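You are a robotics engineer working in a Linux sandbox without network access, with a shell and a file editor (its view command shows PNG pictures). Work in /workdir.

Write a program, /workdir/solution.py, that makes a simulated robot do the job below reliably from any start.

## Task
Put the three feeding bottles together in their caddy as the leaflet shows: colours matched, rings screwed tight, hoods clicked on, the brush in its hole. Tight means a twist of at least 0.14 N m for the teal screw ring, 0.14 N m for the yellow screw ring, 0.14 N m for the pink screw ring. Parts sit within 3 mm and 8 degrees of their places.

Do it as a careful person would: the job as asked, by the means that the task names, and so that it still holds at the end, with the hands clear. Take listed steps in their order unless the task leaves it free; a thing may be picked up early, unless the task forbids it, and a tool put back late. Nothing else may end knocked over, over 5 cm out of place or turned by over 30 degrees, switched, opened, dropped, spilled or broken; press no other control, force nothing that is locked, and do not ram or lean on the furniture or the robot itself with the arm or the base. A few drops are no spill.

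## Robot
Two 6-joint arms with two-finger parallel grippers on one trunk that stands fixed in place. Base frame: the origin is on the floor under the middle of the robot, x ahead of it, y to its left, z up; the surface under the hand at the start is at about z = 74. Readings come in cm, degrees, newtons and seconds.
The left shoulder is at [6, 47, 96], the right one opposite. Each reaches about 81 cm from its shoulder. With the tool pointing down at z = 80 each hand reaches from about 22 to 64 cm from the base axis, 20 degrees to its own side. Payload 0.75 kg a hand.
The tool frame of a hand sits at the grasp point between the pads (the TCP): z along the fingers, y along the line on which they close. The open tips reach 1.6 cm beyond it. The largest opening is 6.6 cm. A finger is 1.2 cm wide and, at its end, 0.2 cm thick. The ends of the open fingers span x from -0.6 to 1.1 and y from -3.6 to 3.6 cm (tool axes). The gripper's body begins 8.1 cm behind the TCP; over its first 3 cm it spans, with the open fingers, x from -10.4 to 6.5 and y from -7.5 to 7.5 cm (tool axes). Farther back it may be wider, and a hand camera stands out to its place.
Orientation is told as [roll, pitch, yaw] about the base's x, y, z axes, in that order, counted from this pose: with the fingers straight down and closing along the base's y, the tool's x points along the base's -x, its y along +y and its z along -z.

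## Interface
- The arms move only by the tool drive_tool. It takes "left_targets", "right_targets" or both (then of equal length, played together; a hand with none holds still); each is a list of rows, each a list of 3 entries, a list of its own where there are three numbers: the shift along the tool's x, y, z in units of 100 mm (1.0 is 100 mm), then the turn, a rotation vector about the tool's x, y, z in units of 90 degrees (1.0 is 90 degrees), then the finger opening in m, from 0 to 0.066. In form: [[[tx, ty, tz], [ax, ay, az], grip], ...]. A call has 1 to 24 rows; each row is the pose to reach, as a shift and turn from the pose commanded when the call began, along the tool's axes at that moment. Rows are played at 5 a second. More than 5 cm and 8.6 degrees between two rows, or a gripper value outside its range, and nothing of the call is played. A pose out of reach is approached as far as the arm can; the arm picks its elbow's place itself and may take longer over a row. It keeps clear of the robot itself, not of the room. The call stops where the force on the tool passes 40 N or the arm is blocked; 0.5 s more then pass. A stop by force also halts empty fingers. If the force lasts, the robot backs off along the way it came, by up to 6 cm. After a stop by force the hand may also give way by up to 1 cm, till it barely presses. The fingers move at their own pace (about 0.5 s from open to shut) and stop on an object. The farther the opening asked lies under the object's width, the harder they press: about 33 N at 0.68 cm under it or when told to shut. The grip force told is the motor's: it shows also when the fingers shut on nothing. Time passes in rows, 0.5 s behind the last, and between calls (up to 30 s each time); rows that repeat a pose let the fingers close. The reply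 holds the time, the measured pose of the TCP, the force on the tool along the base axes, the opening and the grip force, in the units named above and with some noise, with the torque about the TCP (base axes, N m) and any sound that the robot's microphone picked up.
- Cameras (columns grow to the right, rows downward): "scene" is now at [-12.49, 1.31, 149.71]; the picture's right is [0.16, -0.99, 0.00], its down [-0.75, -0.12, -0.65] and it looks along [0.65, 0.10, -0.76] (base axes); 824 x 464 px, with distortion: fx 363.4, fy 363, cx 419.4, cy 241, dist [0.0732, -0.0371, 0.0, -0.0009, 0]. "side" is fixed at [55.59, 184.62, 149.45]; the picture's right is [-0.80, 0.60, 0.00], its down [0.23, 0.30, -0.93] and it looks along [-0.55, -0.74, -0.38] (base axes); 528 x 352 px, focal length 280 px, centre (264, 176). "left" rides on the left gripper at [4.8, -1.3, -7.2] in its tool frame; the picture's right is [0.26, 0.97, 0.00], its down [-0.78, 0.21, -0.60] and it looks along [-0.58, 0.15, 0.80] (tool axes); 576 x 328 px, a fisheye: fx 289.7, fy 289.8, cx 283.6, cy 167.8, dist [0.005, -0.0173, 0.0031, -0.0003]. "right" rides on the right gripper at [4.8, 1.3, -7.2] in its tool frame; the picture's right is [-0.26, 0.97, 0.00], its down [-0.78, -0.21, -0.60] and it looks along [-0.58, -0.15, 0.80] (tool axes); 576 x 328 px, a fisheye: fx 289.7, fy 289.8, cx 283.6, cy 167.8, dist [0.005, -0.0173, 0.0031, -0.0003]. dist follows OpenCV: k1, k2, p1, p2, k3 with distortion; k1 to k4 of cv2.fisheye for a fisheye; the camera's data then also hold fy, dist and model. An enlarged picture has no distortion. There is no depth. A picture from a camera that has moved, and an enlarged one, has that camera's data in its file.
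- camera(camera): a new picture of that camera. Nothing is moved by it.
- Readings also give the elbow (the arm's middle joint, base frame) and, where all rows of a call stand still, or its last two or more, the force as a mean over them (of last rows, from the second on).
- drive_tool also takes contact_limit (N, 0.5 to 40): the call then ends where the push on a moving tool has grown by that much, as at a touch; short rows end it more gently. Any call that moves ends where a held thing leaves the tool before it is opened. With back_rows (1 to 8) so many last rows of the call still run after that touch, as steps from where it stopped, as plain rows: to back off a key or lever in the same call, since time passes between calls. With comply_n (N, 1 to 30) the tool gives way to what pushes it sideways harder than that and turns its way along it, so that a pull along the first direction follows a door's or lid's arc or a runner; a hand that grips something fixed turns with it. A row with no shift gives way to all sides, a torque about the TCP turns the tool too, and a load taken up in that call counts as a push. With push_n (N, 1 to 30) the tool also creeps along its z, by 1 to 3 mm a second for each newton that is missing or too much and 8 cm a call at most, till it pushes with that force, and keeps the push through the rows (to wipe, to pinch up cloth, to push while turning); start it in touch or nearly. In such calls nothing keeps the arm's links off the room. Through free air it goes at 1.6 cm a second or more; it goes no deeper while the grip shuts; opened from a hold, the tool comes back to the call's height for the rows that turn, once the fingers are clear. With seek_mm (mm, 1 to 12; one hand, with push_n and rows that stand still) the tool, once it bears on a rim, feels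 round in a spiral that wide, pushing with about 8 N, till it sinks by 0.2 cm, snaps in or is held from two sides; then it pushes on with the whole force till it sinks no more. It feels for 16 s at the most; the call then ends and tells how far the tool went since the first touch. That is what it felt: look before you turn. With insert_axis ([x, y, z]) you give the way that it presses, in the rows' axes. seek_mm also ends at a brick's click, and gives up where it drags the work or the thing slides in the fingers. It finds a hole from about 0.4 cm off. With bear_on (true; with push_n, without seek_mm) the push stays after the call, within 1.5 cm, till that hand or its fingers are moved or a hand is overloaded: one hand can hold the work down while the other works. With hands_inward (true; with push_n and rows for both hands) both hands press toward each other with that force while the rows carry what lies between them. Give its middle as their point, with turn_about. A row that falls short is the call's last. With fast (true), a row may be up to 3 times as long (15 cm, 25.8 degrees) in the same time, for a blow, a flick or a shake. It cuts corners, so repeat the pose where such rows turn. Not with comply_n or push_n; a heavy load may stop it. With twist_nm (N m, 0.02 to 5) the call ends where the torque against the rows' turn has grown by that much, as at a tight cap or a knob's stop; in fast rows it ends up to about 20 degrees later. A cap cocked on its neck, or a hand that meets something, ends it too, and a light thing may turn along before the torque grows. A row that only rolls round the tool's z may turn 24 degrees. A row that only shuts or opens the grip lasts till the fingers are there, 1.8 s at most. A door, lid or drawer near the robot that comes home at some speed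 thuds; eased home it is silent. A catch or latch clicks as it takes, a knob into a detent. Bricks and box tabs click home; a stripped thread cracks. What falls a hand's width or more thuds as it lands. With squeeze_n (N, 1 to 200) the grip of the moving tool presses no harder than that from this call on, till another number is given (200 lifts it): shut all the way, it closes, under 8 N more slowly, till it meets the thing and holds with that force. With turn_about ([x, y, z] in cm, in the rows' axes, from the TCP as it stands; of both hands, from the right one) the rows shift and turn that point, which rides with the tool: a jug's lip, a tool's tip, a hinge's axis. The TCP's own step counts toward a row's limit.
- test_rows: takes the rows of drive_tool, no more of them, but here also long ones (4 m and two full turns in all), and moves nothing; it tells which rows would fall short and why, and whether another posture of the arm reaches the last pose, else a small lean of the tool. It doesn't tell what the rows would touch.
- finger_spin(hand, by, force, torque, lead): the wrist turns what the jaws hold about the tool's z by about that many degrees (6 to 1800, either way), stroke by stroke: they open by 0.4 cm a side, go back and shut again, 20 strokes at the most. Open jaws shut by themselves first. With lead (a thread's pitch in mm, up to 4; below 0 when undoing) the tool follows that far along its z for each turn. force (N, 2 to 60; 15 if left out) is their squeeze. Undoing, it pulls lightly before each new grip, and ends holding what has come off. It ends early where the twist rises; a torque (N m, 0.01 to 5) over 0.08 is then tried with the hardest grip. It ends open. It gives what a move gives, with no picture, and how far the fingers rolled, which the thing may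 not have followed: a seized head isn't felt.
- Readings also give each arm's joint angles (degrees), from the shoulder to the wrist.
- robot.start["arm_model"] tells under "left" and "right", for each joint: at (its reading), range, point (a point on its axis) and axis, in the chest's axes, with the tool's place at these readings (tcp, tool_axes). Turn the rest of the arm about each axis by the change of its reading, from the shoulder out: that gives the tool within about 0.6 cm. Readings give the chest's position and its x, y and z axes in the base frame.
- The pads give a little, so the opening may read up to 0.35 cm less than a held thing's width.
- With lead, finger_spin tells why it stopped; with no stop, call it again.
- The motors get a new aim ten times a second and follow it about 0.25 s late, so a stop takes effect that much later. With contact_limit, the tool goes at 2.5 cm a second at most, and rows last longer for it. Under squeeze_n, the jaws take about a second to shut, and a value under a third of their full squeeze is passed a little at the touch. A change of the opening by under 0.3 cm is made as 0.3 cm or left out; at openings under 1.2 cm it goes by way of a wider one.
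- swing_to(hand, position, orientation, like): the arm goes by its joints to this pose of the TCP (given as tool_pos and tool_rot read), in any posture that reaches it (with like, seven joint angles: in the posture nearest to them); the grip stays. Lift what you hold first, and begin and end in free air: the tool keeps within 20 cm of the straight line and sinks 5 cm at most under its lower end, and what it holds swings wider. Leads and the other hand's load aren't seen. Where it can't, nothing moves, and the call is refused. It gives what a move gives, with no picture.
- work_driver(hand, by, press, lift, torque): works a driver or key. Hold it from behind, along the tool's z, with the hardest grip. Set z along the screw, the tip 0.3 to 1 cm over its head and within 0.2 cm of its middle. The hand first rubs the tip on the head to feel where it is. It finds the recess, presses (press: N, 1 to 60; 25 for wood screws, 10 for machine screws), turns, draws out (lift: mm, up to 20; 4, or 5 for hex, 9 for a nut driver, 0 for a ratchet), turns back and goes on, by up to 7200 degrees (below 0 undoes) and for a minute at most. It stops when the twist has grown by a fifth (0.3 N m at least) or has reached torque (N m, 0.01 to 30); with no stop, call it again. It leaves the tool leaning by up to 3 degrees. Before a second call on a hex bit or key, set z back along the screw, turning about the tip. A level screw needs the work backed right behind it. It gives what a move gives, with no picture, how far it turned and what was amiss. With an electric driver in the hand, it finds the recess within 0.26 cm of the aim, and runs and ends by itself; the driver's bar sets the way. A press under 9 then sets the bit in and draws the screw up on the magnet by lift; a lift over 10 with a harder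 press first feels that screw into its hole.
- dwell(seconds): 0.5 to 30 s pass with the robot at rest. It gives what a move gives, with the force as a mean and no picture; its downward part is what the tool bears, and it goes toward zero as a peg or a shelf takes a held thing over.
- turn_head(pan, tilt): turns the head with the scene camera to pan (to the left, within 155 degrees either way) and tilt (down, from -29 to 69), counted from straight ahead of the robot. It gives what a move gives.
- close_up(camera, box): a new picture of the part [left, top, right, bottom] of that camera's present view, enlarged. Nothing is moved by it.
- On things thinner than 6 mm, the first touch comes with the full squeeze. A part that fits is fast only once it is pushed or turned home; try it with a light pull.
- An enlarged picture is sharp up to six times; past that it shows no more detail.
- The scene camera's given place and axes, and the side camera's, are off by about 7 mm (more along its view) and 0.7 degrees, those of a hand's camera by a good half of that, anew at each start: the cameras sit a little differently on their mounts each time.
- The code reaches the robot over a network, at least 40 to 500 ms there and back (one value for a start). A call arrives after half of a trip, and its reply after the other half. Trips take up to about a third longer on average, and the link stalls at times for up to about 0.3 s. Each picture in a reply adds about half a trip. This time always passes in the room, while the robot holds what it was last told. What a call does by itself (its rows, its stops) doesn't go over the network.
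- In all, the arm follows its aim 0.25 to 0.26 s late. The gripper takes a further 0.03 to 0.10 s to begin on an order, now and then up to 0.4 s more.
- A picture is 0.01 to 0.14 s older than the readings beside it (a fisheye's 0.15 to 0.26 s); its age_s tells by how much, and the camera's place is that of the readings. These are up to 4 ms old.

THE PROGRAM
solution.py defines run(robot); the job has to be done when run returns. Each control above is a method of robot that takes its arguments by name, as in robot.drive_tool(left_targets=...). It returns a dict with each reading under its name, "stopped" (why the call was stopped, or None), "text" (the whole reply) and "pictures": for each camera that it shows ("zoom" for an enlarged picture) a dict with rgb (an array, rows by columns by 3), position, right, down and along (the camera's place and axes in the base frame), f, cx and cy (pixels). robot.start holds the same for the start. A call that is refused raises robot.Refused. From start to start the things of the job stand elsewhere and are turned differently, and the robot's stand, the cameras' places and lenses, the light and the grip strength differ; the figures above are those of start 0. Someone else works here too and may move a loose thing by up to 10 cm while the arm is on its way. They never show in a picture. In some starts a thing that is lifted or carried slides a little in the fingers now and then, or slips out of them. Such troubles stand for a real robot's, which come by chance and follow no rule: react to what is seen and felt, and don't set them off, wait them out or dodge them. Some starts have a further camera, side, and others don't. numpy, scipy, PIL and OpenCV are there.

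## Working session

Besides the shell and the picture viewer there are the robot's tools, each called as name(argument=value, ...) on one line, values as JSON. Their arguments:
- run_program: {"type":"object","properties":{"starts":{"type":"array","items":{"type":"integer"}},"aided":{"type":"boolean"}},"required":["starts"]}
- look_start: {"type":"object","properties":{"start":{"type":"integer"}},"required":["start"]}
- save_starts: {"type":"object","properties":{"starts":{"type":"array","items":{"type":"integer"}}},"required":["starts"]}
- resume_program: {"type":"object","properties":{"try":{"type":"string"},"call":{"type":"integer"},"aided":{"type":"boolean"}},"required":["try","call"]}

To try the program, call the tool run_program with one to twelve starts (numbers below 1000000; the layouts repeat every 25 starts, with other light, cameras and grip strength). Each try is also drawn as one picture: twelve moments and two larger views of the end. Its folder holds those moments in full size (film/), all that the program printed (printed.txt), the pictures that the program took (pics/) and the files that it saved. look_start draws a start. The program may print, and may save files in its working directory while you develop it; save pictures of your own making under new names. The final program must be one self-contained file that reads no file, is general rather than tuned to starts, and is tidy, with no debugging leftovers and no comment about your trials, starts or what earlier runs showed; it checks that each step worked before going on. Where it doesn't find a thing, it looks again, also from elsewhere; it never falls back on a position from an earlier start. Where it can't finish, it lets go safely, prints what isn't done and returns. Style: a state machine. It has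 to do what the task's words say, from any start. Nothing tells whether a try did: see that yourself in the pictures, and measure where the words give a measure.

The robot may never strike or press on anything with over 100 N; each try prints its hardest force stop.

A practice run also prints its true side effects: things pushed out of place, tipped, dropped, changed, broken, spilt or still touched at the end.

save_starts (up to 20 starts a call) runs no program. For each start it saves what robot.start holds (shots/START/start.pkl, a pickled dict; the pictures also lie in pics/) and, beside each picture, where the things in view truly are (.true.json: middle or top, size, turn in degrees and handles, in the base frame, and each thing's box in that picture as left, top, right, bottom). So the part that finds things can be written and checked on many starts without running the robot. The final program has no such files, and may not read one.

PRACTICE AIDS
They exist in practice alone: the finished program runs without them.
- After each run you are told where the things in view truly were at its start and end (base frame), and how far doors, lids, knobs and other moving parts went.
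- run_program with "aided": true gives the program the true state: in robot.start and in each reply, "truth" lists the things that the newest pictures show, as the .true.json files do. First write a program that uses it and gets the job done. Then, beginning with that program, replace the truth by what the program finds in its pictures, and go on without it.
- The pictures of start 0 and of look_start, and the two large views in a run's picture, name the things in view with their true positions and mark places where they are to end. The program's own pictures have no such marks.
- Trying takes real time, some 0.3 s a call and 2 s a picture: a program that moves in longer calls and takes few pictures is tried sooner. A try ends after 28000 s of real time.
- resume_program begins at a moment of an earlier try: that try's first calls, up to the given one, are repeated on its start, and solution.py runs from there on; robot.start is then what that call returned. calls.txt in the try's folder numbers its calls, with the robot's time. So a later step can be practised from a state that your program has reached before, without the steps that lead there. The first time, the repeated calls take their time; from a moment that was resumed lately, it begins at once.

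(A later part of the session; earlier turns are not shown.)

```bash
cd /workdir && ls && wc -l src/*.py && cat build.py && cat src/g_job.py
```

```text
build.py
pics
runs
shots
solution.py
src
start0
tmp
   127 src/a_geom.py
   206 src/b_arm.py
   346 src/c_view.py
   238 src/d_parts.py
   345 src/e_scene.py
   262 src/f_plan.py
   615 src/g_job.py
    23 src/x_base.py
    23 src/x_body.py
    82 src/x_dev.py
    72 src/x_gather.py
    20 src/x_noise.py
    24 src/x_screw.py
    13 src/x_teat.py
  2396 total
import sys,glob,re,pickle,base64,zlib
src=''.join(open(f).read() for f in sorted(glob.glob('/workdir/src/[a-w]_*.py')))
args=sys.argv[1:]
if 'final' in args:
    open('/workdir/solution.py','w').write(re.sub(r'\n *note\(.*\)  # dev','',src));sys.exit()
extra=''.join(open(f'/workdir/src/{a}').read() for a in args if a.endswith('.py'));args=[a for a in args if not a.endswith('.py')]
body=src[src.index('    # -- states'):]
states=re.findall(r'    def (\w+)\(self\):',body+extra)
res='None'
if args:
    d=pickle.load(open(glob.glob(f'/workdir/runs/{args[0]}*')[0]+'/log.pkl','rb'))
    s=[s for s in d['snaps'] if s[0]==int(args[1]) and (len(args)<4 or s[2]==args[3])][0]
    print('resume',s[:3])
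    blob=pickle.dumps((s[0],args[2] if len(args)>2 else s[2],s[3],{k:d['start'][k] for k in ('pictures','arm_model')}))
    res=f'__import__("pickle").loads(__import__("base64").b64decode({base64.b64encode(blob)!r}))'
open('/workdir/solution.py','w').write(src+extra+f'\nSTATES={states!r}\nRESUME={res}\n'+open('/workdir/src/x_dev.py').read())


# ---------------------------------------------------------------- the job

WORK_TOP = 74.0
CADDY_TOP = WORK_TOP - MAT_LOW[2]
# For each kind of part: the height of its seat over the caddy's top; how far over the seat it is clear of
# everything, first meets its guide, is aimed at last and may be left; the squeeze that it is held with.
Fitting = collections.namedtuple("Fitting", "height rise entry aim play squeeze")
FITTINGS = {"bottle": Fitting(-2.3, 4.5, 2.3, -0.2, 0.7, 25), "vent": Fitting(2.3, 7.5, 0.9, 0.0, 0.6, 14),
            "teat": Fitting(8.8, 3.3, 1.1, 0.0, 0.6, 8), "ring": Fitting(7.95, 6.0, 1.2, -0.3, 0.4, 20),
            "hood": Fitting(9.45, 5.0, 0.8, -0.3, 0.35, 200), "brush": Fitting(-2.3, 4.5, 2.3, -0.2, 0.7, 200)}
# Offsets (along the camera's view, across it) at which a part that does not go in is tried again.
PECKS = [(0, 0), (0, 0), (0.16, 0), (-0.16, 0), (0, 0.16), (0, -0.16), (0.32, 0), (-0.32, 0)]
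TEAT_PINCH = 0.24
THREAD_PITCH, THREAD_TURNS = 0.3, 2
TIGHT, TWIST_MARGIN = 0.14, 0.03  # N m
MOST_SETBACKS, MOST_SURVEYS = 30, 8


def in_short_order(arm, tools):
    """Numbers of the tool poses, each time going on to the nearest."""
    q, at, left, order = arm.joints_for(tools)[0], arm.q, list(range(len(tools))), []
    while left:
        order.append(left.pop(int(np.argmin(norm(q[left] - at)))))
        at = q[order[-1]]
    return order


def levelled(caddy):
    """A measured pose of the caddy, stood level on the mat."""
    return pose(about(2, math.degrees(math.atan2(caddy[1, 0], caddy[0, 0]))), [*caddy[:2, 3], CADDY_TOP])


class Job:
    """The state machine. Each state is a method that gives the next state; a setback leads to recover."""

    def __init__(self, robot):
        self.robot = robot
        self.arms = [Arm(robot, name) for name in HANDS]
        self.scene = Scene(pose(position=[53, 0, CADDY_TOP]))
        self.planner = Planner(self.scene, self.arms)
        self.sightings = []
        self.colours = None
        self.stage = "bottle"
        self.surveys = self.setbacks = self.idle = 0
        self.shunned = collections.defaultdict(list)
        self.part = self.arm = self.hold = self.place = self.hole = None
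        self.held = None
        self.setting_aside = False
        self.views = []

    # -- moving

    def travel(self, arm, goal):
        for other in self.arms:
            if other is not arm:
                self.park(other)
        self.go(arm, goal)

    def bulk(self, arm):
        """Balls that fill a hand and what it holds, and the parts that these stand for."""
        balls = hand_balls(arm, max(arm.gap, arm.opening))
        if arm is not self.arm or self.held is None:
            return balls, []
        load = apply(self.held, SKINS[self.part.kind][::3])
        return np.vstack([balls, np.c_[load, np.full(len(load), 0.3)]]), [self.part]

    def go(self, arm, goal):
        path, at = [], arm.q
        for corner in self.planner.route(arm, goal, *self.bulk(arm)):
            path += list(arm.joint_path(at, corner))
            at = corner
        self.drive(arm, path)

    def drive(self, arm, path, **options):
        stopped = arm.follow(path, **options)
        if stopped:
            if "left the tool" in stopped:
                self.drop()
            raise Setback(f"the {arm.name} arm was stopped: {stopped}")

    def park(self, arm):
        rest = pose(pointing(0, 0), [28, 47 * arm.side, 112])
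        if arm.aim is None:
            arm.swing(rest)
        elif gap_between(arm.tool, rest)[0] > 5:
            self.go(arm, rest)

    def slide(self, goal, pace=1.0):
        """Move the working hand along a straight line."""
        self.drive(self.arm, self.arm.line(goal, pace))

    def drop(self):
        """The hand no longer holds the part; it was last known where the hand now is."""
        if self.held is not None:
            self.part.pose, self.held, self.setting_aside = self.arm.tool @ self.held, None, False

    def let_go(self):
        """Open the working hand and draw it back along its fingers, or else upward."""
        arm = self.arm
        self.drop()
        arm.grip(self.planner.widest(arm, arm.tool, self.part, min(max(self.hold.opening, arm.gap + 1), FULL_OPENING)),
                 squeeze_n=200)
        goals = [backed(arm.tool, STANDOFF), shifted(backed(arm.tool, 3), 4 * UP), shifted(arm.tool, 4 * UP)]
        for goal in goals:
            if arm.ease(goal) > -0.3:
                return self.slide(goal)

    def line_up(self, goal, way):
        """Come to a pose from a way off, and again if the hand lands beside it; gives the offset aimed at."""
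        arm, offset = self.arm, np.zeros(3)
        for _ in range(3):
            start = shifted(goal, offset + way)
            self.drive(arm, [*arm.line(start), *arm.line(shifted(goal, offset), 0.4, start)])
            miss = np.cross(unit(way), np.cross((goal - arm.tool)[:3, 3], unit(way)))
            note("line up", miss, (goal - arm.tool)[:3, 3] @ unit(way), gap_between(goal, arm.tool)[1])  # dev
            if norm(miss) < 0.08:
                break
            offset += 0.8 * miss
        return offset

    def peck(self, tool, fitting):
        """Lower the held part on to its guide and, if it enters, home; false where it is held up."""
        arm, height = self.arm, fitting.entry + 0.4
        aimed = shifted(tool, self.line_up(shifted(tool, height * UP), 1.8 * UP))
        for goal, play in [(fitting.entry - 0.8, 0.4)] * (fitting.entry > 1) + [(fitting.aim, fitting.play)]:
            self.drive(arm, arm.line(shifted(aimed, goal * UP), 0.3, shifted(aimed, height * UP)))
            height, lag = goal, arm.tool[2, 3] - tool[2, 3] - max(goal, 0)
            note(f"peck {goal:.1f} miss 0 lag {lag:.2f}", arm.tool[:3, 3] - tool[:3, 3], arm.reply[arm.name + "_contact_force"])  # dev
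            if lag > play:
                return False
        return True

    def push(self, most):
        """Press straight down, harder and harder, till something snaps home."""
        arm, q = self.arm, self.arm.q
        for force in np.arange(6, most + 1, 4):
            self.drive(arm, [q] * 2, press=force)
            note("push", force, arm.tool[:3, 3] - arm.tool_at(q)[:3, 3], arm.reply[arm.name + "_contact_force"], arm.heard)  # dev
            if "snap" in arm.heard:
                break
        self.drive(arm, [q] * 7, press=np.linspace(force, 0, 7))
        return "snap" in arm.heard

    def stroke(self, tools, force, **options):
        """Grip the ring, turn it while pressing its bottle into the caddy, and go back.

        Gives how far it went and whether the twist stopped it."""
        arm, path = self.arm, self.arm.joints_for(tools)[0]
        arm.settle(tools[0], 0.1, 3)
        if abs(arm.grip(0, squeeze_n=200) - self.hold.width) > 0.5:
            raise Setback(f"the fingers missed the {self.part}")
        self.drive(arm, [path[0]] * 4, press=np.linspace(force / 4, force, 4))
        before = arm.reply[arm.name + "_torque"][2]
        stopped = arm.follow(path[1:], press=force, **options)
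        steps = int(np.argmin(norm(path - arm.q)))
        note("stroke", force, "turned", self.part.turned, "T", arm.reply[arm.name + "_torque"][2], "from", before, "steps", steps, stopped, "F", arm.reply[arm.name + "_contact_force"], "off", arm.tool[:3, 3] - tools[steps][:3, 3], arm.heard)  # dev
        if not stopped:
            self.drive(arm, [path[-1]] * 3, press=np.linspace(0.7 * force, 1, 3))
        elif "twist" not in stopped and "torque" not in stopped:
            raise Setback(f"the {arm.name} arm was stopped: {stopped}")
        arm.grip(self.hold.opening)
        self.drive(arm, path[steps::-1])
        return steps * STROKE_STEP, bool(stopped)

    # -- looking

    def look(self, arm, points, margin=6):
        arm.note(self.robot.dwell(seconds=0.5))
        return photograph(arm, points, margin)

    def sight(self, arm, margin=12):
        """Look at the caddy and calibrate on it; false if it was not found."""
        view = self.look(arm, apply(self.scene.caddy, CADDY_CORNERS), margin)
        found = sight_caddy(view, CADDY_TOP)
        if found is None:
            return False
        camera, info, self.colours = found
        if not any(other.arm is arm for other, _, _ in self.sightings):
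            arm.white = white_of(view, camera)
        caddy = self.scene.caddy if self.sightings else view.camera @ inverse(camera)
        self.sightings.append((view, camera, info))
        self.scene.anchor(calibrate(self.arms, self.sightings, levelled(caddy))[0])
        return True

    def learn(self, arm, count=13):
        """Calibrate an arm on the caddy, from postures that differ as much as they can."""
        tools = self.planner.viewpoints(arm, self.scene.spot(-1, -2, 0), (28, 33, 40), hand_balls(arm, arm.gap),
                                        (-135, -90, -45, 0, 45, 90, 135, 180))[0]
        tools = tools[angle(tools[:, :3, 2], -UP) < 55]
        q = arm.joints_for(tools)[0] / [15, 12, 25, 35, 25, 90]
        chosen = [int(np.argmin(norm(q - q.mean(0))))]
        while len(chosen) < count:
            chosen.append(int(np.argmax(norm(q[:, None] - q[chosen]).min(1))))
        for k in in_short_order(arm, tools[chosen]):
            self.travel(arm, tools[chosen[k]])
            self.sight(arm)

    def side_view(self, tool):
        """A tool pose that shows the part clearly, from another side than the hand at that pose does."""
        arm, part = self.arm, self.part
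        tools, eyes = self.planner.viewpoints(arm, part.middle, (19, 25), hand_balls(arm, arm.gap),
                                              (self.hold.roll - 30, self.hold.roll + 30))
        if not len(tools):
            return None
        apart = angle(eyes - part.middle, (tool @ arm.camera_mount())[:3, 3] - part.middle)
        cost = abs(apart - 50) / 10 + norm(arm.joints_for(tools)[0] - arm.joints_for(tool)[0]) / 50
        order = np.argsort(cost)[:25]
        points = ball(part.middle, 1.5)
        cost = [cost[k] + 6 * self.scene.hidden(eyes[k], unit(points - eyes[k]), norm(points - eyes[k]) - 1.5,
                                                [part, "mat"]).mean() for k in order]
        return tools[order[np.argmin(cost)]]

    def follow_part(self):
        """Sharpen the part's pose with one more view; a ring or a hood may turn out to lie the other way up."""
        part, scene = self.part, self.scene
        self.views.append(self.look(self.arm, ball(part.middle, PAINTED[part.kind].radius + 2.5)))
        masks = [scene.unexplained(view, part.paint, [part]) for view in self.views]
        place, share = refined(part.kind, part.pose, self.views, masks, (1, 1, 0.3, 6, 6, 6))
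        if part.kind in ("ring", "hood") and len(self.views) == 1:
            other, rival = refined(part.kind, turned_over(part.kind, part.pose), self.views, masks, (1, 1, 0.3, 6, 6, 6))
            note("other way up", f"{rival:.2f} against {share:.2f}")  # dev
            place = other if rival > share + 0.15 else place
        cover, sight = scene.agreement(part.kind, place, self.views[-1:], masks[-1:], [part])
        note("follow", part, place[:3, 3], place[:3, 2], f"moved {middle_of(part.kind, place) - part.middle} share {share:.2f} cover {cover:.2f} sight {sight:.2f}")  # dev
        if cover < 0.64 and sight > 0.15:
            raise Setback(f"the {part} is not where it was")
        part.pose = place

    def look_in_hand(self):
        """Measure how the part sits between the fingers; gives how far it has moved in them."""
        arm, part = self.arm, self.part
        part.pose = arm.tool @ self.held
        view = self.look(arm, ball(part.middle, PAINTED[part.kind].radius + 1))
        place, share = self.scene.in_hand(part, view)
        held = inverse(view.tool) @ place
        note("in hand", held[:3, 3], held[:3, 2], f"moved {held[:3, 3] - self.held[:3, 3]} {angle(held[:3, 2], self.held[:3, 2]):.1f} share {share:.2f} gap {arm.gap}")  # dev
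        if share < 0.2 or arm.gap < 0.25:
            self.drop()
            raise Setback(f"the {part} is not in the hand")
        if share < 0.4:
            raise Setback(f"the {part} sits askew in the hand")
        line = np.outer([0, 2], BODIES[part.kind].centre)
        moved = norm(apply(held, line) - apply(self.held, line)).max()
        self.held, self.hold = held, copy.copy(self.hold)
        self.hold.tool = inverse(held)
        return moved

    def caddy_view(self, tool, target, shunned):
        """A tool pose much like one that shows much of the caddy round a target, and the edges that it shows."""
        arm, part, scene = self.arm, self.part, self.scene
        edges = apply(scene.caddy, CADDY_EDGES)
        near = norm(edges - target) < 13
        balls, without = self.bulk(arm)
        tools = self.planner.lookouts(arm, tool, balls, target, without)
        cost = norm(arm.joints_for(tools)[0] - arm.joints_for(tool)[0]) / 150
        cost += np.maximum(tool[2, 3] - tools[:, 2, 3], 0) / 40
        for other in shunned:
            cost += norm(tools[:, :3, 3] - other[:3, 3]) < 6

        def shown(at, points):
            if self.held is not None:
                part.pose = at @ self.held
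            return scene.in_sight(arm, at, arm.gap, points)

        order = np.argsort(cost)[:40]
        if not len(order):
            raise Setback(f"the {arm.name} hand finds no place to look from")
        best = tools[min(order, key=lambda k: cost[k] - shown(tools[k], edges[near][::3]).mean())]
        return best, near & shown(best, edges)
< truncated lines 312-352 >
...  def uppermost(self, hole):
        return [part for part in self.scene.parts if part.seated and part.hole == hole and part.kind != "brush"][-1:]

    # -- states

    def begin(self):
        for arm in self.arms:
            self.park(arm)
        return self.find_caddy

    def find_caddy(self):
        """Find the caddy with each hand's camera, and calibrate that arm on it."""
        for arm in self.arms:
            for distance, azimuth, tilt in itertools.product((42, 36, 48), (40, 25, 55), (25, 15)):
                tool = looking_at(arm, self.scene.caddy[:3, 3], distance, -azimuth * arm.side, tilt, 30 * arm.side)
                if arm.ease(tool) > 0:
                    self.travel(arm, tool)
                    if self.sight(arm, 60):
                        break
            else:
                return self.finish
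            self.learn(arm)
        return self.survey

    def survey(self):
        """Look over the whole work place, every part of it from two sides."""
        if self.surveys == MOST_SURVEYS:
            return self.finish
        self.surveys += 1
        views = []
        for arm in self.arms[::-1]:
            targets = [self.scene.spot(x, y * arm.side - 2) for x in (-13, 11) for y in (9, 9, 32, 32)]
            tools = np.array([self.planner.overview(arm, target, 44, (-1) ** k * (28 + 17 * self.surveys))
                              for k, target in enumerate(targets)])
            for k in in_short_order(arm, tools):
                self.travel(arm, tools[k])
                views.append(self.look(arm, ball(targets[k], 21)))
        self.scene.boxes.pop("unseen", None)
        self.scene.find_leaflet(views)
        self.scene.observe(views)
        lost = any(part.pose is None for part in self.scene.parts)
        note("lost", [str(part) for part in self.scene.parts if part.pose is None])  # dev
        return self.survey if lost and self.surveys == 1 else self.choose

    def choose(self):
        """Take the next part in the leaflet's order, and plan its first move."""
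        scene, planner = self.scene, self.planner
        todo = [part for part in scene.parts if not part.done]
        stage = todo[0].kind if todo else None
        if stage != self.stage:
            self.stage = stage
            return self.review
        if not todo:
            return self.finish
        due = [part for part in todo if part.kind == stage and part.pose is not None]
        for part in due:
            if part.seated:
                self.part = part
                return self.screw if stage == "ring" else self.press
        if stage == "bottle":
            seats = [self.seat("bottle", hole) for hole in range(3)]
            behind = [part for part in todo if part.pose is not None and scene.local(part.middle)[0] > 0]
            walled = [part for part in behind if planner.walled_in(part, seats)]
            due = [part for part in walled if part not in due] + sorted(due, key=lambda part: part not in walled)
        for part in due:
            hole = self.hole_for(part)
            seat = self.seat(part.kind, hole)
            move = planner.first_move(part, seat, FITTINGS[part.kind].rise, self.shunned[part], part.kind != stage)
            if move:
                self.part, (self.arm, self.hold, self.place) = part, move
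                self.hole, self.idle = hole if self.place is seat else None, 0
                note("move", part, self.arm.name, self.hold.slant, self.hold.roll, self.hold.width, "hole", self.hole, self.place[:3, 3])  # dev
                return self.inspect
        self.idle += 1
        if due and self.idle == 1:
            self.part = due[0]
            return self.search
        return self.survey if self.idle < 4 else self.finish

    def inspect(self):
        """Look at the part from the side, and then from where the fingers will come."""
        arm, part, planned = self.arm, self.part, self.part.pose
        self.views = []
        tool = self.planner.grasp(arm, self.hold, part, part.pose)
        aside = self.side_view(backed(tool, STANDOFF))
        if aside is not None:
            self.travel(arm, aside)
            self.follow_part()
            if angle(part.pose[:3, 2], planned[:3, 2]) > 45:
                return self.choose
        tool = self.planner.grasp(arm, self.hold, part, part.pose, near=tool)
        arm.opening = self.planner.widest(arm, tool, part, self.hold.opening)
        self.travel(arm, backed(tool, STANDOFF))
        self.follow_part()
        return self.take

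    def take(self):
        """Bring the fingers round the part, shut them and lift. A soft teat is only pinched a little."""
        arm, part, hold = self.arm, self.part, self.hold
        self.slide(backed(self.planner.grasp(arm, hold, part, part.pose, near=arm.tool), 3.2))
        self.follow_part()
        self.shunned[part].append((arm, hold))
        tool = self.planner.grasp(arm, hold, part, part.pose, near=arm.tool)
        arm.settle(backed(tool, 3.0), 0.12, 2)
        self.slide(tool, 0.6)
        miss = arm.settle(tool, 0.12, 2)
        gap = arm.grip(hold.width - TEAT_PINCH if part.kind == "teat" else 0, squeeze_n=FITTINGS[part.kind].squeeze)
        note(f"gripped {gap} of {hold.width} miss {miss:.2f}", arm.tool[:3, 3] - tool[:3, 3])  # dev
        if not 0.25 < gap < 2 * BODIES[part.kind].width + 0.5:
            raise Setback(f"the fingers missed the {part}")
        held = inverse(arm.tool) @ part.pose
        self.held = pose(aligning(held[:3, 2], held[:3, 2] * [1, 0, 1]) @ held[:3, :3], held[:3, 3] * [1, 0, 1])
        self.slide(shifted(arm.tool, LIFT * UP))
        self.look_in_hand()
        self.shunned[part].pop()
        return self.carry

    def carry(self):
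        """Bring the part over its place, and again if it has slid in the fingers meanwhile."""
        arm, part, rise, near = self.arm, self.part, LIFT, None
        if self.hole is not None:
            rise = FITTINGS[part.kind].rise
            near = shifted(self.planner.grasp(arm, self.hold, part, self.place, rise), rise * UP)
            self.check_caddy(near, np.r_[self.place[:2, 3], CADDY_TOP])
            self.place = self.seat(part.kind, self.hole)
        for _ in range(3):
            near = shifted(self.planner.grasp(arm, self.hold, part, self.place, rise, near), rise * UP)
            self.travel(arm, near)
            if self.look_in_hand() < 0.5:
                break
        return self.set_down if self.hole is None else self.insert

    def set_down(self):
        """Put the part down in the open and let go."""
        self.slide(shifted(self.planner.grasp(self.arm, self.hold, self.part, self.place, 0, self.arm.tool), -0.1 * UP), 0.5)
        self.let_go()
        self.views = []
        self.follow_part()
        return self.choose

    def insert(self):
        """Lower the part into its seat; where it does not enter, lift it, look again and try a little aside."""
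        arm, part, fitting = self.arm, self.part, FITTINGS[self.part.kind]
        arm.heard = ""
        for along, across in PECKS:
            tool = self.planner.grasp(arm, self.hold, part, self.place, 0, near=arm.tool)
            ahead = unit((self.place[:3, 3] - (tool @ arm.camera_mount())[:3, 3]) * [1, 1, 0])
            if self.peck(shifted(tool, along * ahead + across * np.cross(UP, ahead)), fitting):
                part.fast = part.kind == "hood" and self.push(26)
                return self.release
            self.slide(shifted(tool, (fitting.entry + 3) * UP), 0.7)
            self.look_in_hand()
        raise Setback(f"the {part} does not go into its place")

    def release(self):
        """Let go, and check that the part sits where it should."""
        part = self.part
        self.let_go()
        part.pose, self.views = self.place, []
        for aside in (False, True):
            if aside:
                tool = self.side_view(self.arm.tool)
                if tool is None:
                    break
                self.travel(self.arm, tool)
            self.views.append(self.look(self.arm, ball(part.middle, PAINTED[part.kind].radius + 2.5)))
            if self.in_place(part, self.views) or part.fast:
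                part.seated, part.hole, part.turned, part.pushes = True, self.hole, 0, 0
                return self.choose
        raise Setback(f"the {part} does not sit in its place")

    def screw(self):
        """Turn the ring, stroke by stroke, till it has run down and its twist stops the hand twice over."""
        ring, whole = self.part, 360 * THREAD_TURNS

        def seated():
            return shifted(self.seat("ring", ring.hole), -THREAD_PITCH * min(ring.turned, whole) / 360 * UP)

        ring.pose = seated()
        arm, self.hold, tools = self.planner.stroke(ring)
        self.arm, arm.opening, tools = arm, self.hold.opening, inverse(ring.pose) @ tools
        note("screw", arm.name, self.hold.slant, self.hold.roll, len(tools))  # dev
        self.check_caddy(backed(ring.pose @ tools[0], STANDOFF), np.r_[ring.pose[:2, 3], CADDY_TOP])
        self.travel(arm, backed(ring.pose @ tools[0], STANDOFF))
        self.slide(ring.pose @ tools[0])
        stops = 0
        while stops < 2 and ring.turned < whole + 720:
            if ring.turned + STROKE_STEP * len(tools) < whole - 120:
                turned, stopped = self.stroke(ring.pose @ tools, 11)
            else:
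                turned, stopped = self.stroke(ring.pose @ tools, 21 if ring.turned < whole + 240 else 26,
                                              twist_nm=TIGHT + TWIST_MARGIN)
            ring.turned += max(turned, 15)
            ring.pose = seated()
            stops = stops + 1 if stopped and ring.turned > whole - 40 else 0
        self.let_go()
        sits = self.in_place(ring, [self.look(arm, ball(ring.middle, 5))])
        note("screwed", stops, sits)  # dev
        ring.fast = True
        return self.choose

    def press(self):
        """Click a hood on that has not clicked under the grip: push on its top with the shut fingers."""
        hood = self.part
        self.arm, self.hold = self.planner.best_hold(hood, PUSHING_HOLDS)
        tool = self.planner.grasp(self.arm, self.hold, hood, hood.pose)
        self.arm.heard = ""
        self.arm.grip(0, squeeze_n=200)
        self.travel(self.arm, shifted(tool, LIFT * UP))
        self.slide(shifted(tool, 0.5 * UP))
        self.arm.settle(shifted(tool, 0.4 * UP), 0.15, 3)
        self.slide(shifted(tool, -0.2 * UP), 0.3)
        snapped = self.push(34)
        self.slide(shifted(tool, LIFT * UP))
        note("pressed", snapped)  # dev
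        hood.fast, hood.pushes = snapped, hood.pushes + 1
        if not snapped and hood.pushes > 1:
            hood.seated = False
            raise Setback(f"the {hood} does not click on")
        return self.choose

    def review(self):
        """Look at the caddy from both sides: where it stands, and whether all that was put in still sits."""
        scene, views, caddies = self.scene, [], []
        for arm in sorted(self.arms, key=lambda arm: arm is not self.arm):
            self.travel(arm, self.planner.overview(arm, scene.spot(-1, -2, 5), 33, 0, 1.0))
            views.append(self.look(arm, apply(scene.caddy, np.vstack([CADDY_CORNERS, DOTS + [4, 0, 15]])), 12))
            found = sight_caddy(views[-1], CADDY_TOP)
            if found:
                caddies.append(levelled(views[-1].camera @ inverse(found[0])))
        note("caddy", [(inverse(scene.caddy) @ caddy)[[0, 1, 1], [3, 3, 0]] * [1, 1, 57] for caddy in caddies])  # dev
        if caddies:
            scene.move_caddy(levelled(np.mean(caddies, 0)))
        for part in [part for hole in range(3) for part in self.uppermost(hole)] + scene.parts[-1:]:
            if part.seated and self.in_place(part, views) is False and not part.fast:
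                part.seated, self.part = False, part
                return self.search
        return self.choose

    def recover(self):
        """After a setback: put aside what is still held, else draw the hand back and look round."""
        if self.setbacks > MOST_SETBACKS or self.colours is None:
            return self.finish
        if self.arm is None:
            return self.survey
        self.arm.note(self.robot.dwell(seconds=1.0))
        if self.held is not None and not self.setting_aside:
            return self.set_aside
        self.let_go()
        return self.search

    def set_aside(self):
        """Put the held part down in the open, to take it afresh."""
        arm, part = self.arm, self.part
        self.setting_aside, part.pose = True, arm.tool @ self.held
        if self.hole is not None and norm((part.pose - self.place)[:2, 3]) < 3:
            self.slide(shifted(arm.tool, max(self.place[2, 3] + FITTINGS[part.kind].rise - part.pose[2, 3], 0) * UP))
        self.place, self.hole = self.planner.resting_place(arm, self.hold, part), None
        if self.place is None:
            raise Setback(f"there is no place to put the {part} down")
        self.travel(arm, shifted(self.planner.grasp(arm, self.hold, part, self.place), LIFT * UP))
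        return self.set_down

    def search(self):
        """Look round the place where the part was last known, from two sides."""
        scene, part = self.scene, self.part
        if part.seated or part.pose is None:
            return self.review
        spot = np.r_[part.middle[:2], scene.mat + 2]
        arm = min(self.arms, key=lambda arm: norm(spot - arm.shoulder) - 10 * (arm is self.arm))
        scene.boxes["unseen"] = (pose(position=spot), np.array([-13, -13, -3]), np.array([13, 13, 10]))
        views = []
        for swing in (-40, 40):
            self.travel(arm, self.planner.overview(arm, spot, 38, swing))
            views.append(self.look(arm, ball(spot, 18)))
        del scene.boxes["unseen"]
        seen = scene.observe(views, part)
        note("search", part, part in seen, part.pose is not None and part.middle, "lost", [str(part) for part in self.scene.parts if part.pose is None])  # dev
        if part not in seen:
            part.pose = None
        self.stage = None if norm(scene.local(spot)[:1]) < 12 else self.stage
        return self.choose if part in seen else self.survey

    def finish(self):
        """Clear the hands and tell what is not done."""
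        for arm in self.arms:
            with contextlib.suppress(Setback, self.robot.Refused):
                self.park(arm)
        left = [str(part) for part in self.scene.parts if not part.done]
        print("Not done: " + ", ".join(left) if left else "The three bottles and the brush are in the caddy.")

    def run(self):
        state = self.begin
        while state:
            try:
                state = state()
            except (Setback, self.robot.Refused) as setback:
                print(f"Setback: {setback}")
                self.setbacks += 1
                state = self.recover


def run(robot):
    Job(robot).run()
```

```bash
cd /workdir && sed -n 305,360p src/g_job.py; cat src/b_arm.py
```

```text
    def hole_for(self, part):
        """The hole of a part's colour, or else the nearest one that lacks such a part."""
        if part.paint in COLOURS:
            return self.colours.index(part.paint)
        taken = [other.hole for other in self.scene.parts if other.kind == part.kind and other.seated]
        return min(set(range(3)) - set(taken), key=lambda hole: abs(DOTS[hole, 1] - self.scene.local(part.middle)[1]))

    def uppermost(self, hole):
        return [part for part in self.scene.parts if part.seated and part.hole == hole and part.kind != "brush"][-1:]

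    # -- states

    def begin(self):
        for arm in self.arms:
            self.park(arm)
        return self.find_caddy

    def find_caddy(self):
        """Find the caddy with each hand's camera, and calibrate that arm on it."""
        for arm in self.arms:
            for distance, azimuth, tilt in itertools.product((42, 36, 48), (40, 25, 55), (25, 15)):
                tool = looking_at(arm, self.scene.caddy[:3, 3], distance, -azimuth * arm.side, tilt, 30 * arm.side)
                if arm.ease(tool) > 0:
                    self.travel(arm, tool)
                    if self.sight(arm, 60):
                        break
            else:
                return self.finish
            self.learn(arm)
        return self.survey

    def survey(self):
        """Look over the whole work place, every part of it from two sides."""
        if self.surveys == MOST_SURVEYS:
            return self.finish
        self.surveys += 1
        views = []
        for arm in self.arms[::-1]:
            targets = [self.scene.spot(x, y * arm.side - 2) for x in (-13, 11) for y in (9, 9, 32, 32)]
            tools = np.array([self.planner.overview(arm, target, 44, (-1) ** k * (28 + 17 * self.surveys))
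                              for k, target in enumerate(targets)])
            for k in in_short_order(arm, tools):
                self.travel(arm, tools[k])
                views.append(self.look(arm, ball(targets[k], 21)))
        self.scene.boxes.pop("unseen", None)
        self.scene.find_leaflet(views)
        self.scene.observe(views)
        lost = any(part.pose is None for part in self.scene.parts)
        note("lost", [str(part) for part in self.scene.parts if part.pose is None])  # dev
        return self.survey if lost and self.surveys == 1 else self.choose

    def choose(self):
        """Take the next part in the leaflet's order, and plan its first move."""
        scene, planner = self.scene, self.planner
        todo = [part for part in scene.parts if not part.done]
        stage = todo[0].kind if todo else None


# ---------------------------------------------------------------- the arms

JOINTS = [0, 1, 3, 4, 5, 6]
FULL_OPENING = 6.6
# Calibration of an arm: joint offsets, shift and tilt of its foot, shift and turn of its camera.
CALIBRATION_SPREAD = np.array([1, 1, 1, 2.5, 2.5, 3] + [0.2] * 3 + [0.35] * 2 + [0.35] * 3 + [0.35] * 3)
JOINT_STIFFNESS = np.array([1.4, 4.6, 3.9, 0.95, 0.95, 0.17])  # N m a degree


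class Setback(Exception):
    """A step did not work; the state machine decides how to go on."""


class Arm:
    """One arm: its kinematics, its calibration and its moves, all in true poses."""

    def __init__(self, robot, name):
        self.robot, self.name = robot, name
        model = robot.start["arm_model"][name]
        point = np.array(model["point"])
        at = np.array(model["at"])[JOINTS]
        chest = np.round(robot.start["chest position"], 1)
        self.side = np.sign(point[1, 1])
        self.mirror = np.array([-self.side, 1, 1, -self.side, 1, -self.side])
        self.limits = np.array(model["range"])[JOINTS]
        self.shoulder = point[1] + chest
        self.upper = norm(point[3] - point[1])
        self.fore = norm(point[5] - point[3])
        self.hand = norm(model["tcp"] - point[5])
        out, _, up = (point[3] - point[1]) @ about(2, at[0] * self.mirror[0])
        self.bend = math.degrees(math.atan2(out, up)) - at[1]
        tool = self.forward(at)
        self.mount = inverse(tool) @ picture_pose(robot.start["pictures"][name])
        self.calibration = np.zeros(len(CALIBRATION_SPREAD))
        self.white = np.ones(3)
        self.opening = FULL_OPENING
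        self.lead = np.zeros(6)
        self.aim = None
        self.heard = ""
        self.note(robot.start)

    # -- kinematics of the readings

    def links(self, q):
        """Elbow, wrist and tool axes for joint angles."""
        a = np.asarray(q, float) * self.mirror
        waist = about(2, a[..., 0])
        elbow = self.shoulder + self.upper * (waist @ about(1, a[..., 1] + self.bend))[..., 2]
        forearm = waist @ about(1, a[..., 1] + a[..., 2])
        axes = forearm @ about(2, a[..., 3]) @ about(1, a[..., 4]) @ about(2, a[..., 5])
        return elbow, elbow + self.fore * forearm[..., 2], axes

    def forward(self, q):
        _, wrist, axes = self.links(q)
        return pose(axes, wrist + self.hand * axes[..., 2])

    def backward(self, tool):
        """Joint angles with the elbow up, and the reach that the wrist has to spare."""
        w = tool[..., :3, 3] - self.hand * tool[..., :3, 2] - self.shoulder
        far = norm(w)
        inner = np.arccos(np.clip((self.upper ** 2 + far ** 2 - self.fore ** 2)
                                  / (2 * self.upper * far), -1, 1))
        outer = np.arccos(np.clip((far ** 2 - self.upper ** 2 - self.fore ** 2)
                                  / (2 * self.upper * self.fore), -1, 1))
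        waist = np.degrees(np.arctan2(w[..., 1], w[..., 0]))
        lean = np.degrees(np.arctan2(norm(w[..., :2]), w[..., 2]) - inner) - self.bend
        elbow = np.degrees(outer) + self.bend
        m = np.swapaxes(about(2, waist) @ about(1, lean + elbow), -1, -2) @ tool[..., :3, :3]
        wrist = np.degrees([np.arctan2(m[..., 1, 2], m[..., 0, 2]),
                            np.arccos(np.clip(m[..., 2, 2], -1, 1)),
                            np.arctan2(m[..., 2, 1], -m[..., 2, 0])])
        return np.stack([waist, lean, elbow, *wrist], -1) * self.mirror, self.upper + self.fore - far

    # -- kinematics of the true poses

    def tool_at(self, q, calibration=None):
        c = self.calibration if calibration is None else calibration
        return self.foot(c) @ self.forward(q + c[:6])

    def foot(self, c):
        tilt = about(0, c[9]) @ about(1, c[10])
        return pose(tilt, self.shoulder + c[6:9] - tilt @ self.shoulder)

    def camera_mount(self, calibration=None):
        c = self.calibration if calibration is None else calibration
        return nudged(self.mount, c[11:])

    def joints_for(self, tool):
        q, spare = self.backward(inverse(self.foot(self.calibration)) @ tool)
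        return q - self.calibration[:6], spare

    def ease(self, tool):
        """Reach to spare at a pose; below zero where a joint is near its stop or the wrist is straight."""
        q, spare = self.joints_for(tool)
        room = (np.minimum(q - self.limits[:, 0], self.limits[:, 1] - q) - [5, 1, 24, 50, 5, 6]).min(-1)
        return np.minimum(spare - 0.6, np.minimum(room, q[..., 4] - 12) / 3)

    @property
    def tool(self):
        return self.tool_at(self.q)

    # -- readings

    def note(self, reply):
        """Take in a reply; the finer position reading sharpens the rounded joint angles."""
        q = np.array(reply[self.name + "_joint angles"], float)[JOINTS]
        places = self.forward(q + np.r_[np.zeros((1, 6)), 0.01 * np.eye(6)])[:, :3, 3]
        slope = (places[1:] - places[0]).T / 0.01
        miss = reply[self.name + "_tool_pos"] - places[0]
        self.q = q + slope.T @ np.linalg.solve(slope @ slope.T + 0.02 * np.eye(3), miss)
        self.gap = reply[self.name + "_finger_gap"]
        self.reply = reply
        self.heard += str(reply.get("heard", ""))

    # -- moves

    def slack(self, q):
        """How far each joint sags behind its aim, and half the width of its friction band."""
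        elbow, wrist, axes = self.links(q)
        load = (0.075 * norm((elbow - self.shoulder)[:2]) + 0.125 * norm((wrist - self.shoulder)[:2])
                + 0.7 * norm(axes[:2, 2]))
        return (np.array([0, 0.16 * load - 0.05, 0.55, 0, 0.05, 0]),
                np.array([0.15, 0.105 * load, 0.38, 0.15, 0.15, 0.18]))

    def wind_up(self, q, press):
        """How far the aims must lie beyond the joints for the tool to press straight down with a force."""
        heights = self.forward(q + np.r_[np.zeros((1, 6)), 0.01 * np.eye(6)])[:, 2, 3] / 100
        return -press * (heights[1:] - heights[0]) / math.radians(0.01) / JOINT_STIFFNESS

    def send(self, aims, opening=None, **options):
        """Drive through joint aims; gives the reason if the robot stopped on the way."""
        self.opening = self.opening if opening is None else opening
        for first in range(0, len(aims), 24):
            chunk = np.asarray(aims[first:first + 24])
            steps = inverse(self.forward(self.aim)) @ self.forward(chunk)
            rows = [[(s[:3, 3] / 10).tolist(), (turn_of(s[:3, :3]) / 90).tolist(), self.opening / 100]
                    for s in steps]
            reply = self.robot.drive_tool(**{self.name + "_targets": rows}, **options)
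            self.note(reply)
            self.aim = chunk[-1]
            stopped = reply["stopped"] or ("out of reach" in reply["text"] and "out of reach")
            if stopped:
                self.aim, self.lead = self.q, np.zeros(6)
                with contextlib.suppress(self.robot.Refused):
                    self.swing(self.tool)
                return stopped
        return None

    def follow(self, path, opening=None, press=0.0, **options):
        """Drive along joint angles, leading each joint by its sag and friction, and pressing down by so many N."""
        aims, last = [], self.q
        for q, force in zip(path, np.broadcast_to(press, len(path))):
            sag, band = self.slack(q)
            moving = abs(q - last) > 0.03
            self.lead = np.where(moving, np.sign(q - last), self.lead)
            last = np.where(moving, q, last)
            aims.append(q - sag + self.lead * band + self.wind_up(q, force))
        return self.send(aims, opening, **options)

    def joint_path(self, start, goal, pace=1.0):
        """Joint angles from start to goal, spaced as rows, with a gentle start and end."""
        tools = self.forward(np.linspace(start, goal, 9))
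        length, spin = np.max([gap_between(a, b) for a, b in zip(tools, tools[1:])], 0) * 8
        count = int(max(length / 3.0, spin / 5.5) / pace) + 1
        shares = np.r_[0.4, np.arange(1, count + 1) - 0.1, count + 0.45, count + 0.7] / (count + 0.7)
        return start + shares[:, None] * (goal - start)

    def line(self, goal, pace=1.0, start=None):
        """Joint angles along a straight line of the tool, pace cm a row."""
        start = self.tool if start is None else start
        length, spin = gap_between(start, goal)
        count = int(max(length / pace, spin / min(4 * pace, 5))) + 1
        return self.joints_for(between(start, goal, np.arange(1, count + 1) / count))[0]

    def settle(self, goal, within=0.07, tries=6, height=0.15):
        """Correct until the tool stands at the goal; gives the distance that remains sideways."""
        for attempt in range(tries + 1):
            tool = self.tool
            miss = goal[:3, 3] - tool[:3, 3]
            skew = gap_between(tool, goal)[1]
            if attempt == tries or (norm(miss[:2]) < within and abs(miss[2]) < height and skew < 1.0):
                return norm(miss[:2])
            want = self.joints_for(goal if skew > 0.7 else pose(tool[:3, :3], goal[:3, 3]))[0]
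            sag, band = self.slack(want)
            way, lead = np.sign(want - self.q), self.aim + sag - self.q
            moving = abs(want - self.q) > np.array([0.025, 0.05, 0.05, 0.1, 0.1, 0.1])
            self.lead = np.where(moving, way, self.lead)
            aim = want - sag + way * np.clip(way * lead, 0.9 * band, 2.0 * band + 0.3)
            self.send([np.where(moving, aim, self.aim)])

    def swing(self, goal):
        """Go to a pose by the robot's own joint move, which also tells the aim afresh."""
        q = self.joints_for(goal)[0]
        aim = q - self.slack(q)[0]
        tool = self.forward(aim)
        angles = Rotation.from_matrix(tool[:3, :3] @ TOOL_DOWN).as_euler("xyz", degrees=True)
        self.note(self.robot.swing_to(hand=self.name, position=tool[:3, 3].tolist(),
                                      orientation=angles.tolist(), like=np.insert(aim, 2, 0).tolist()))
        self.aim, self.lead = aim, np.zeros(6)

    def grip(self, opening, **options):
        """Set the fingers and wait for them."""
        self.send([self.aim] * 4, opening, **options)
        return self.gap
```

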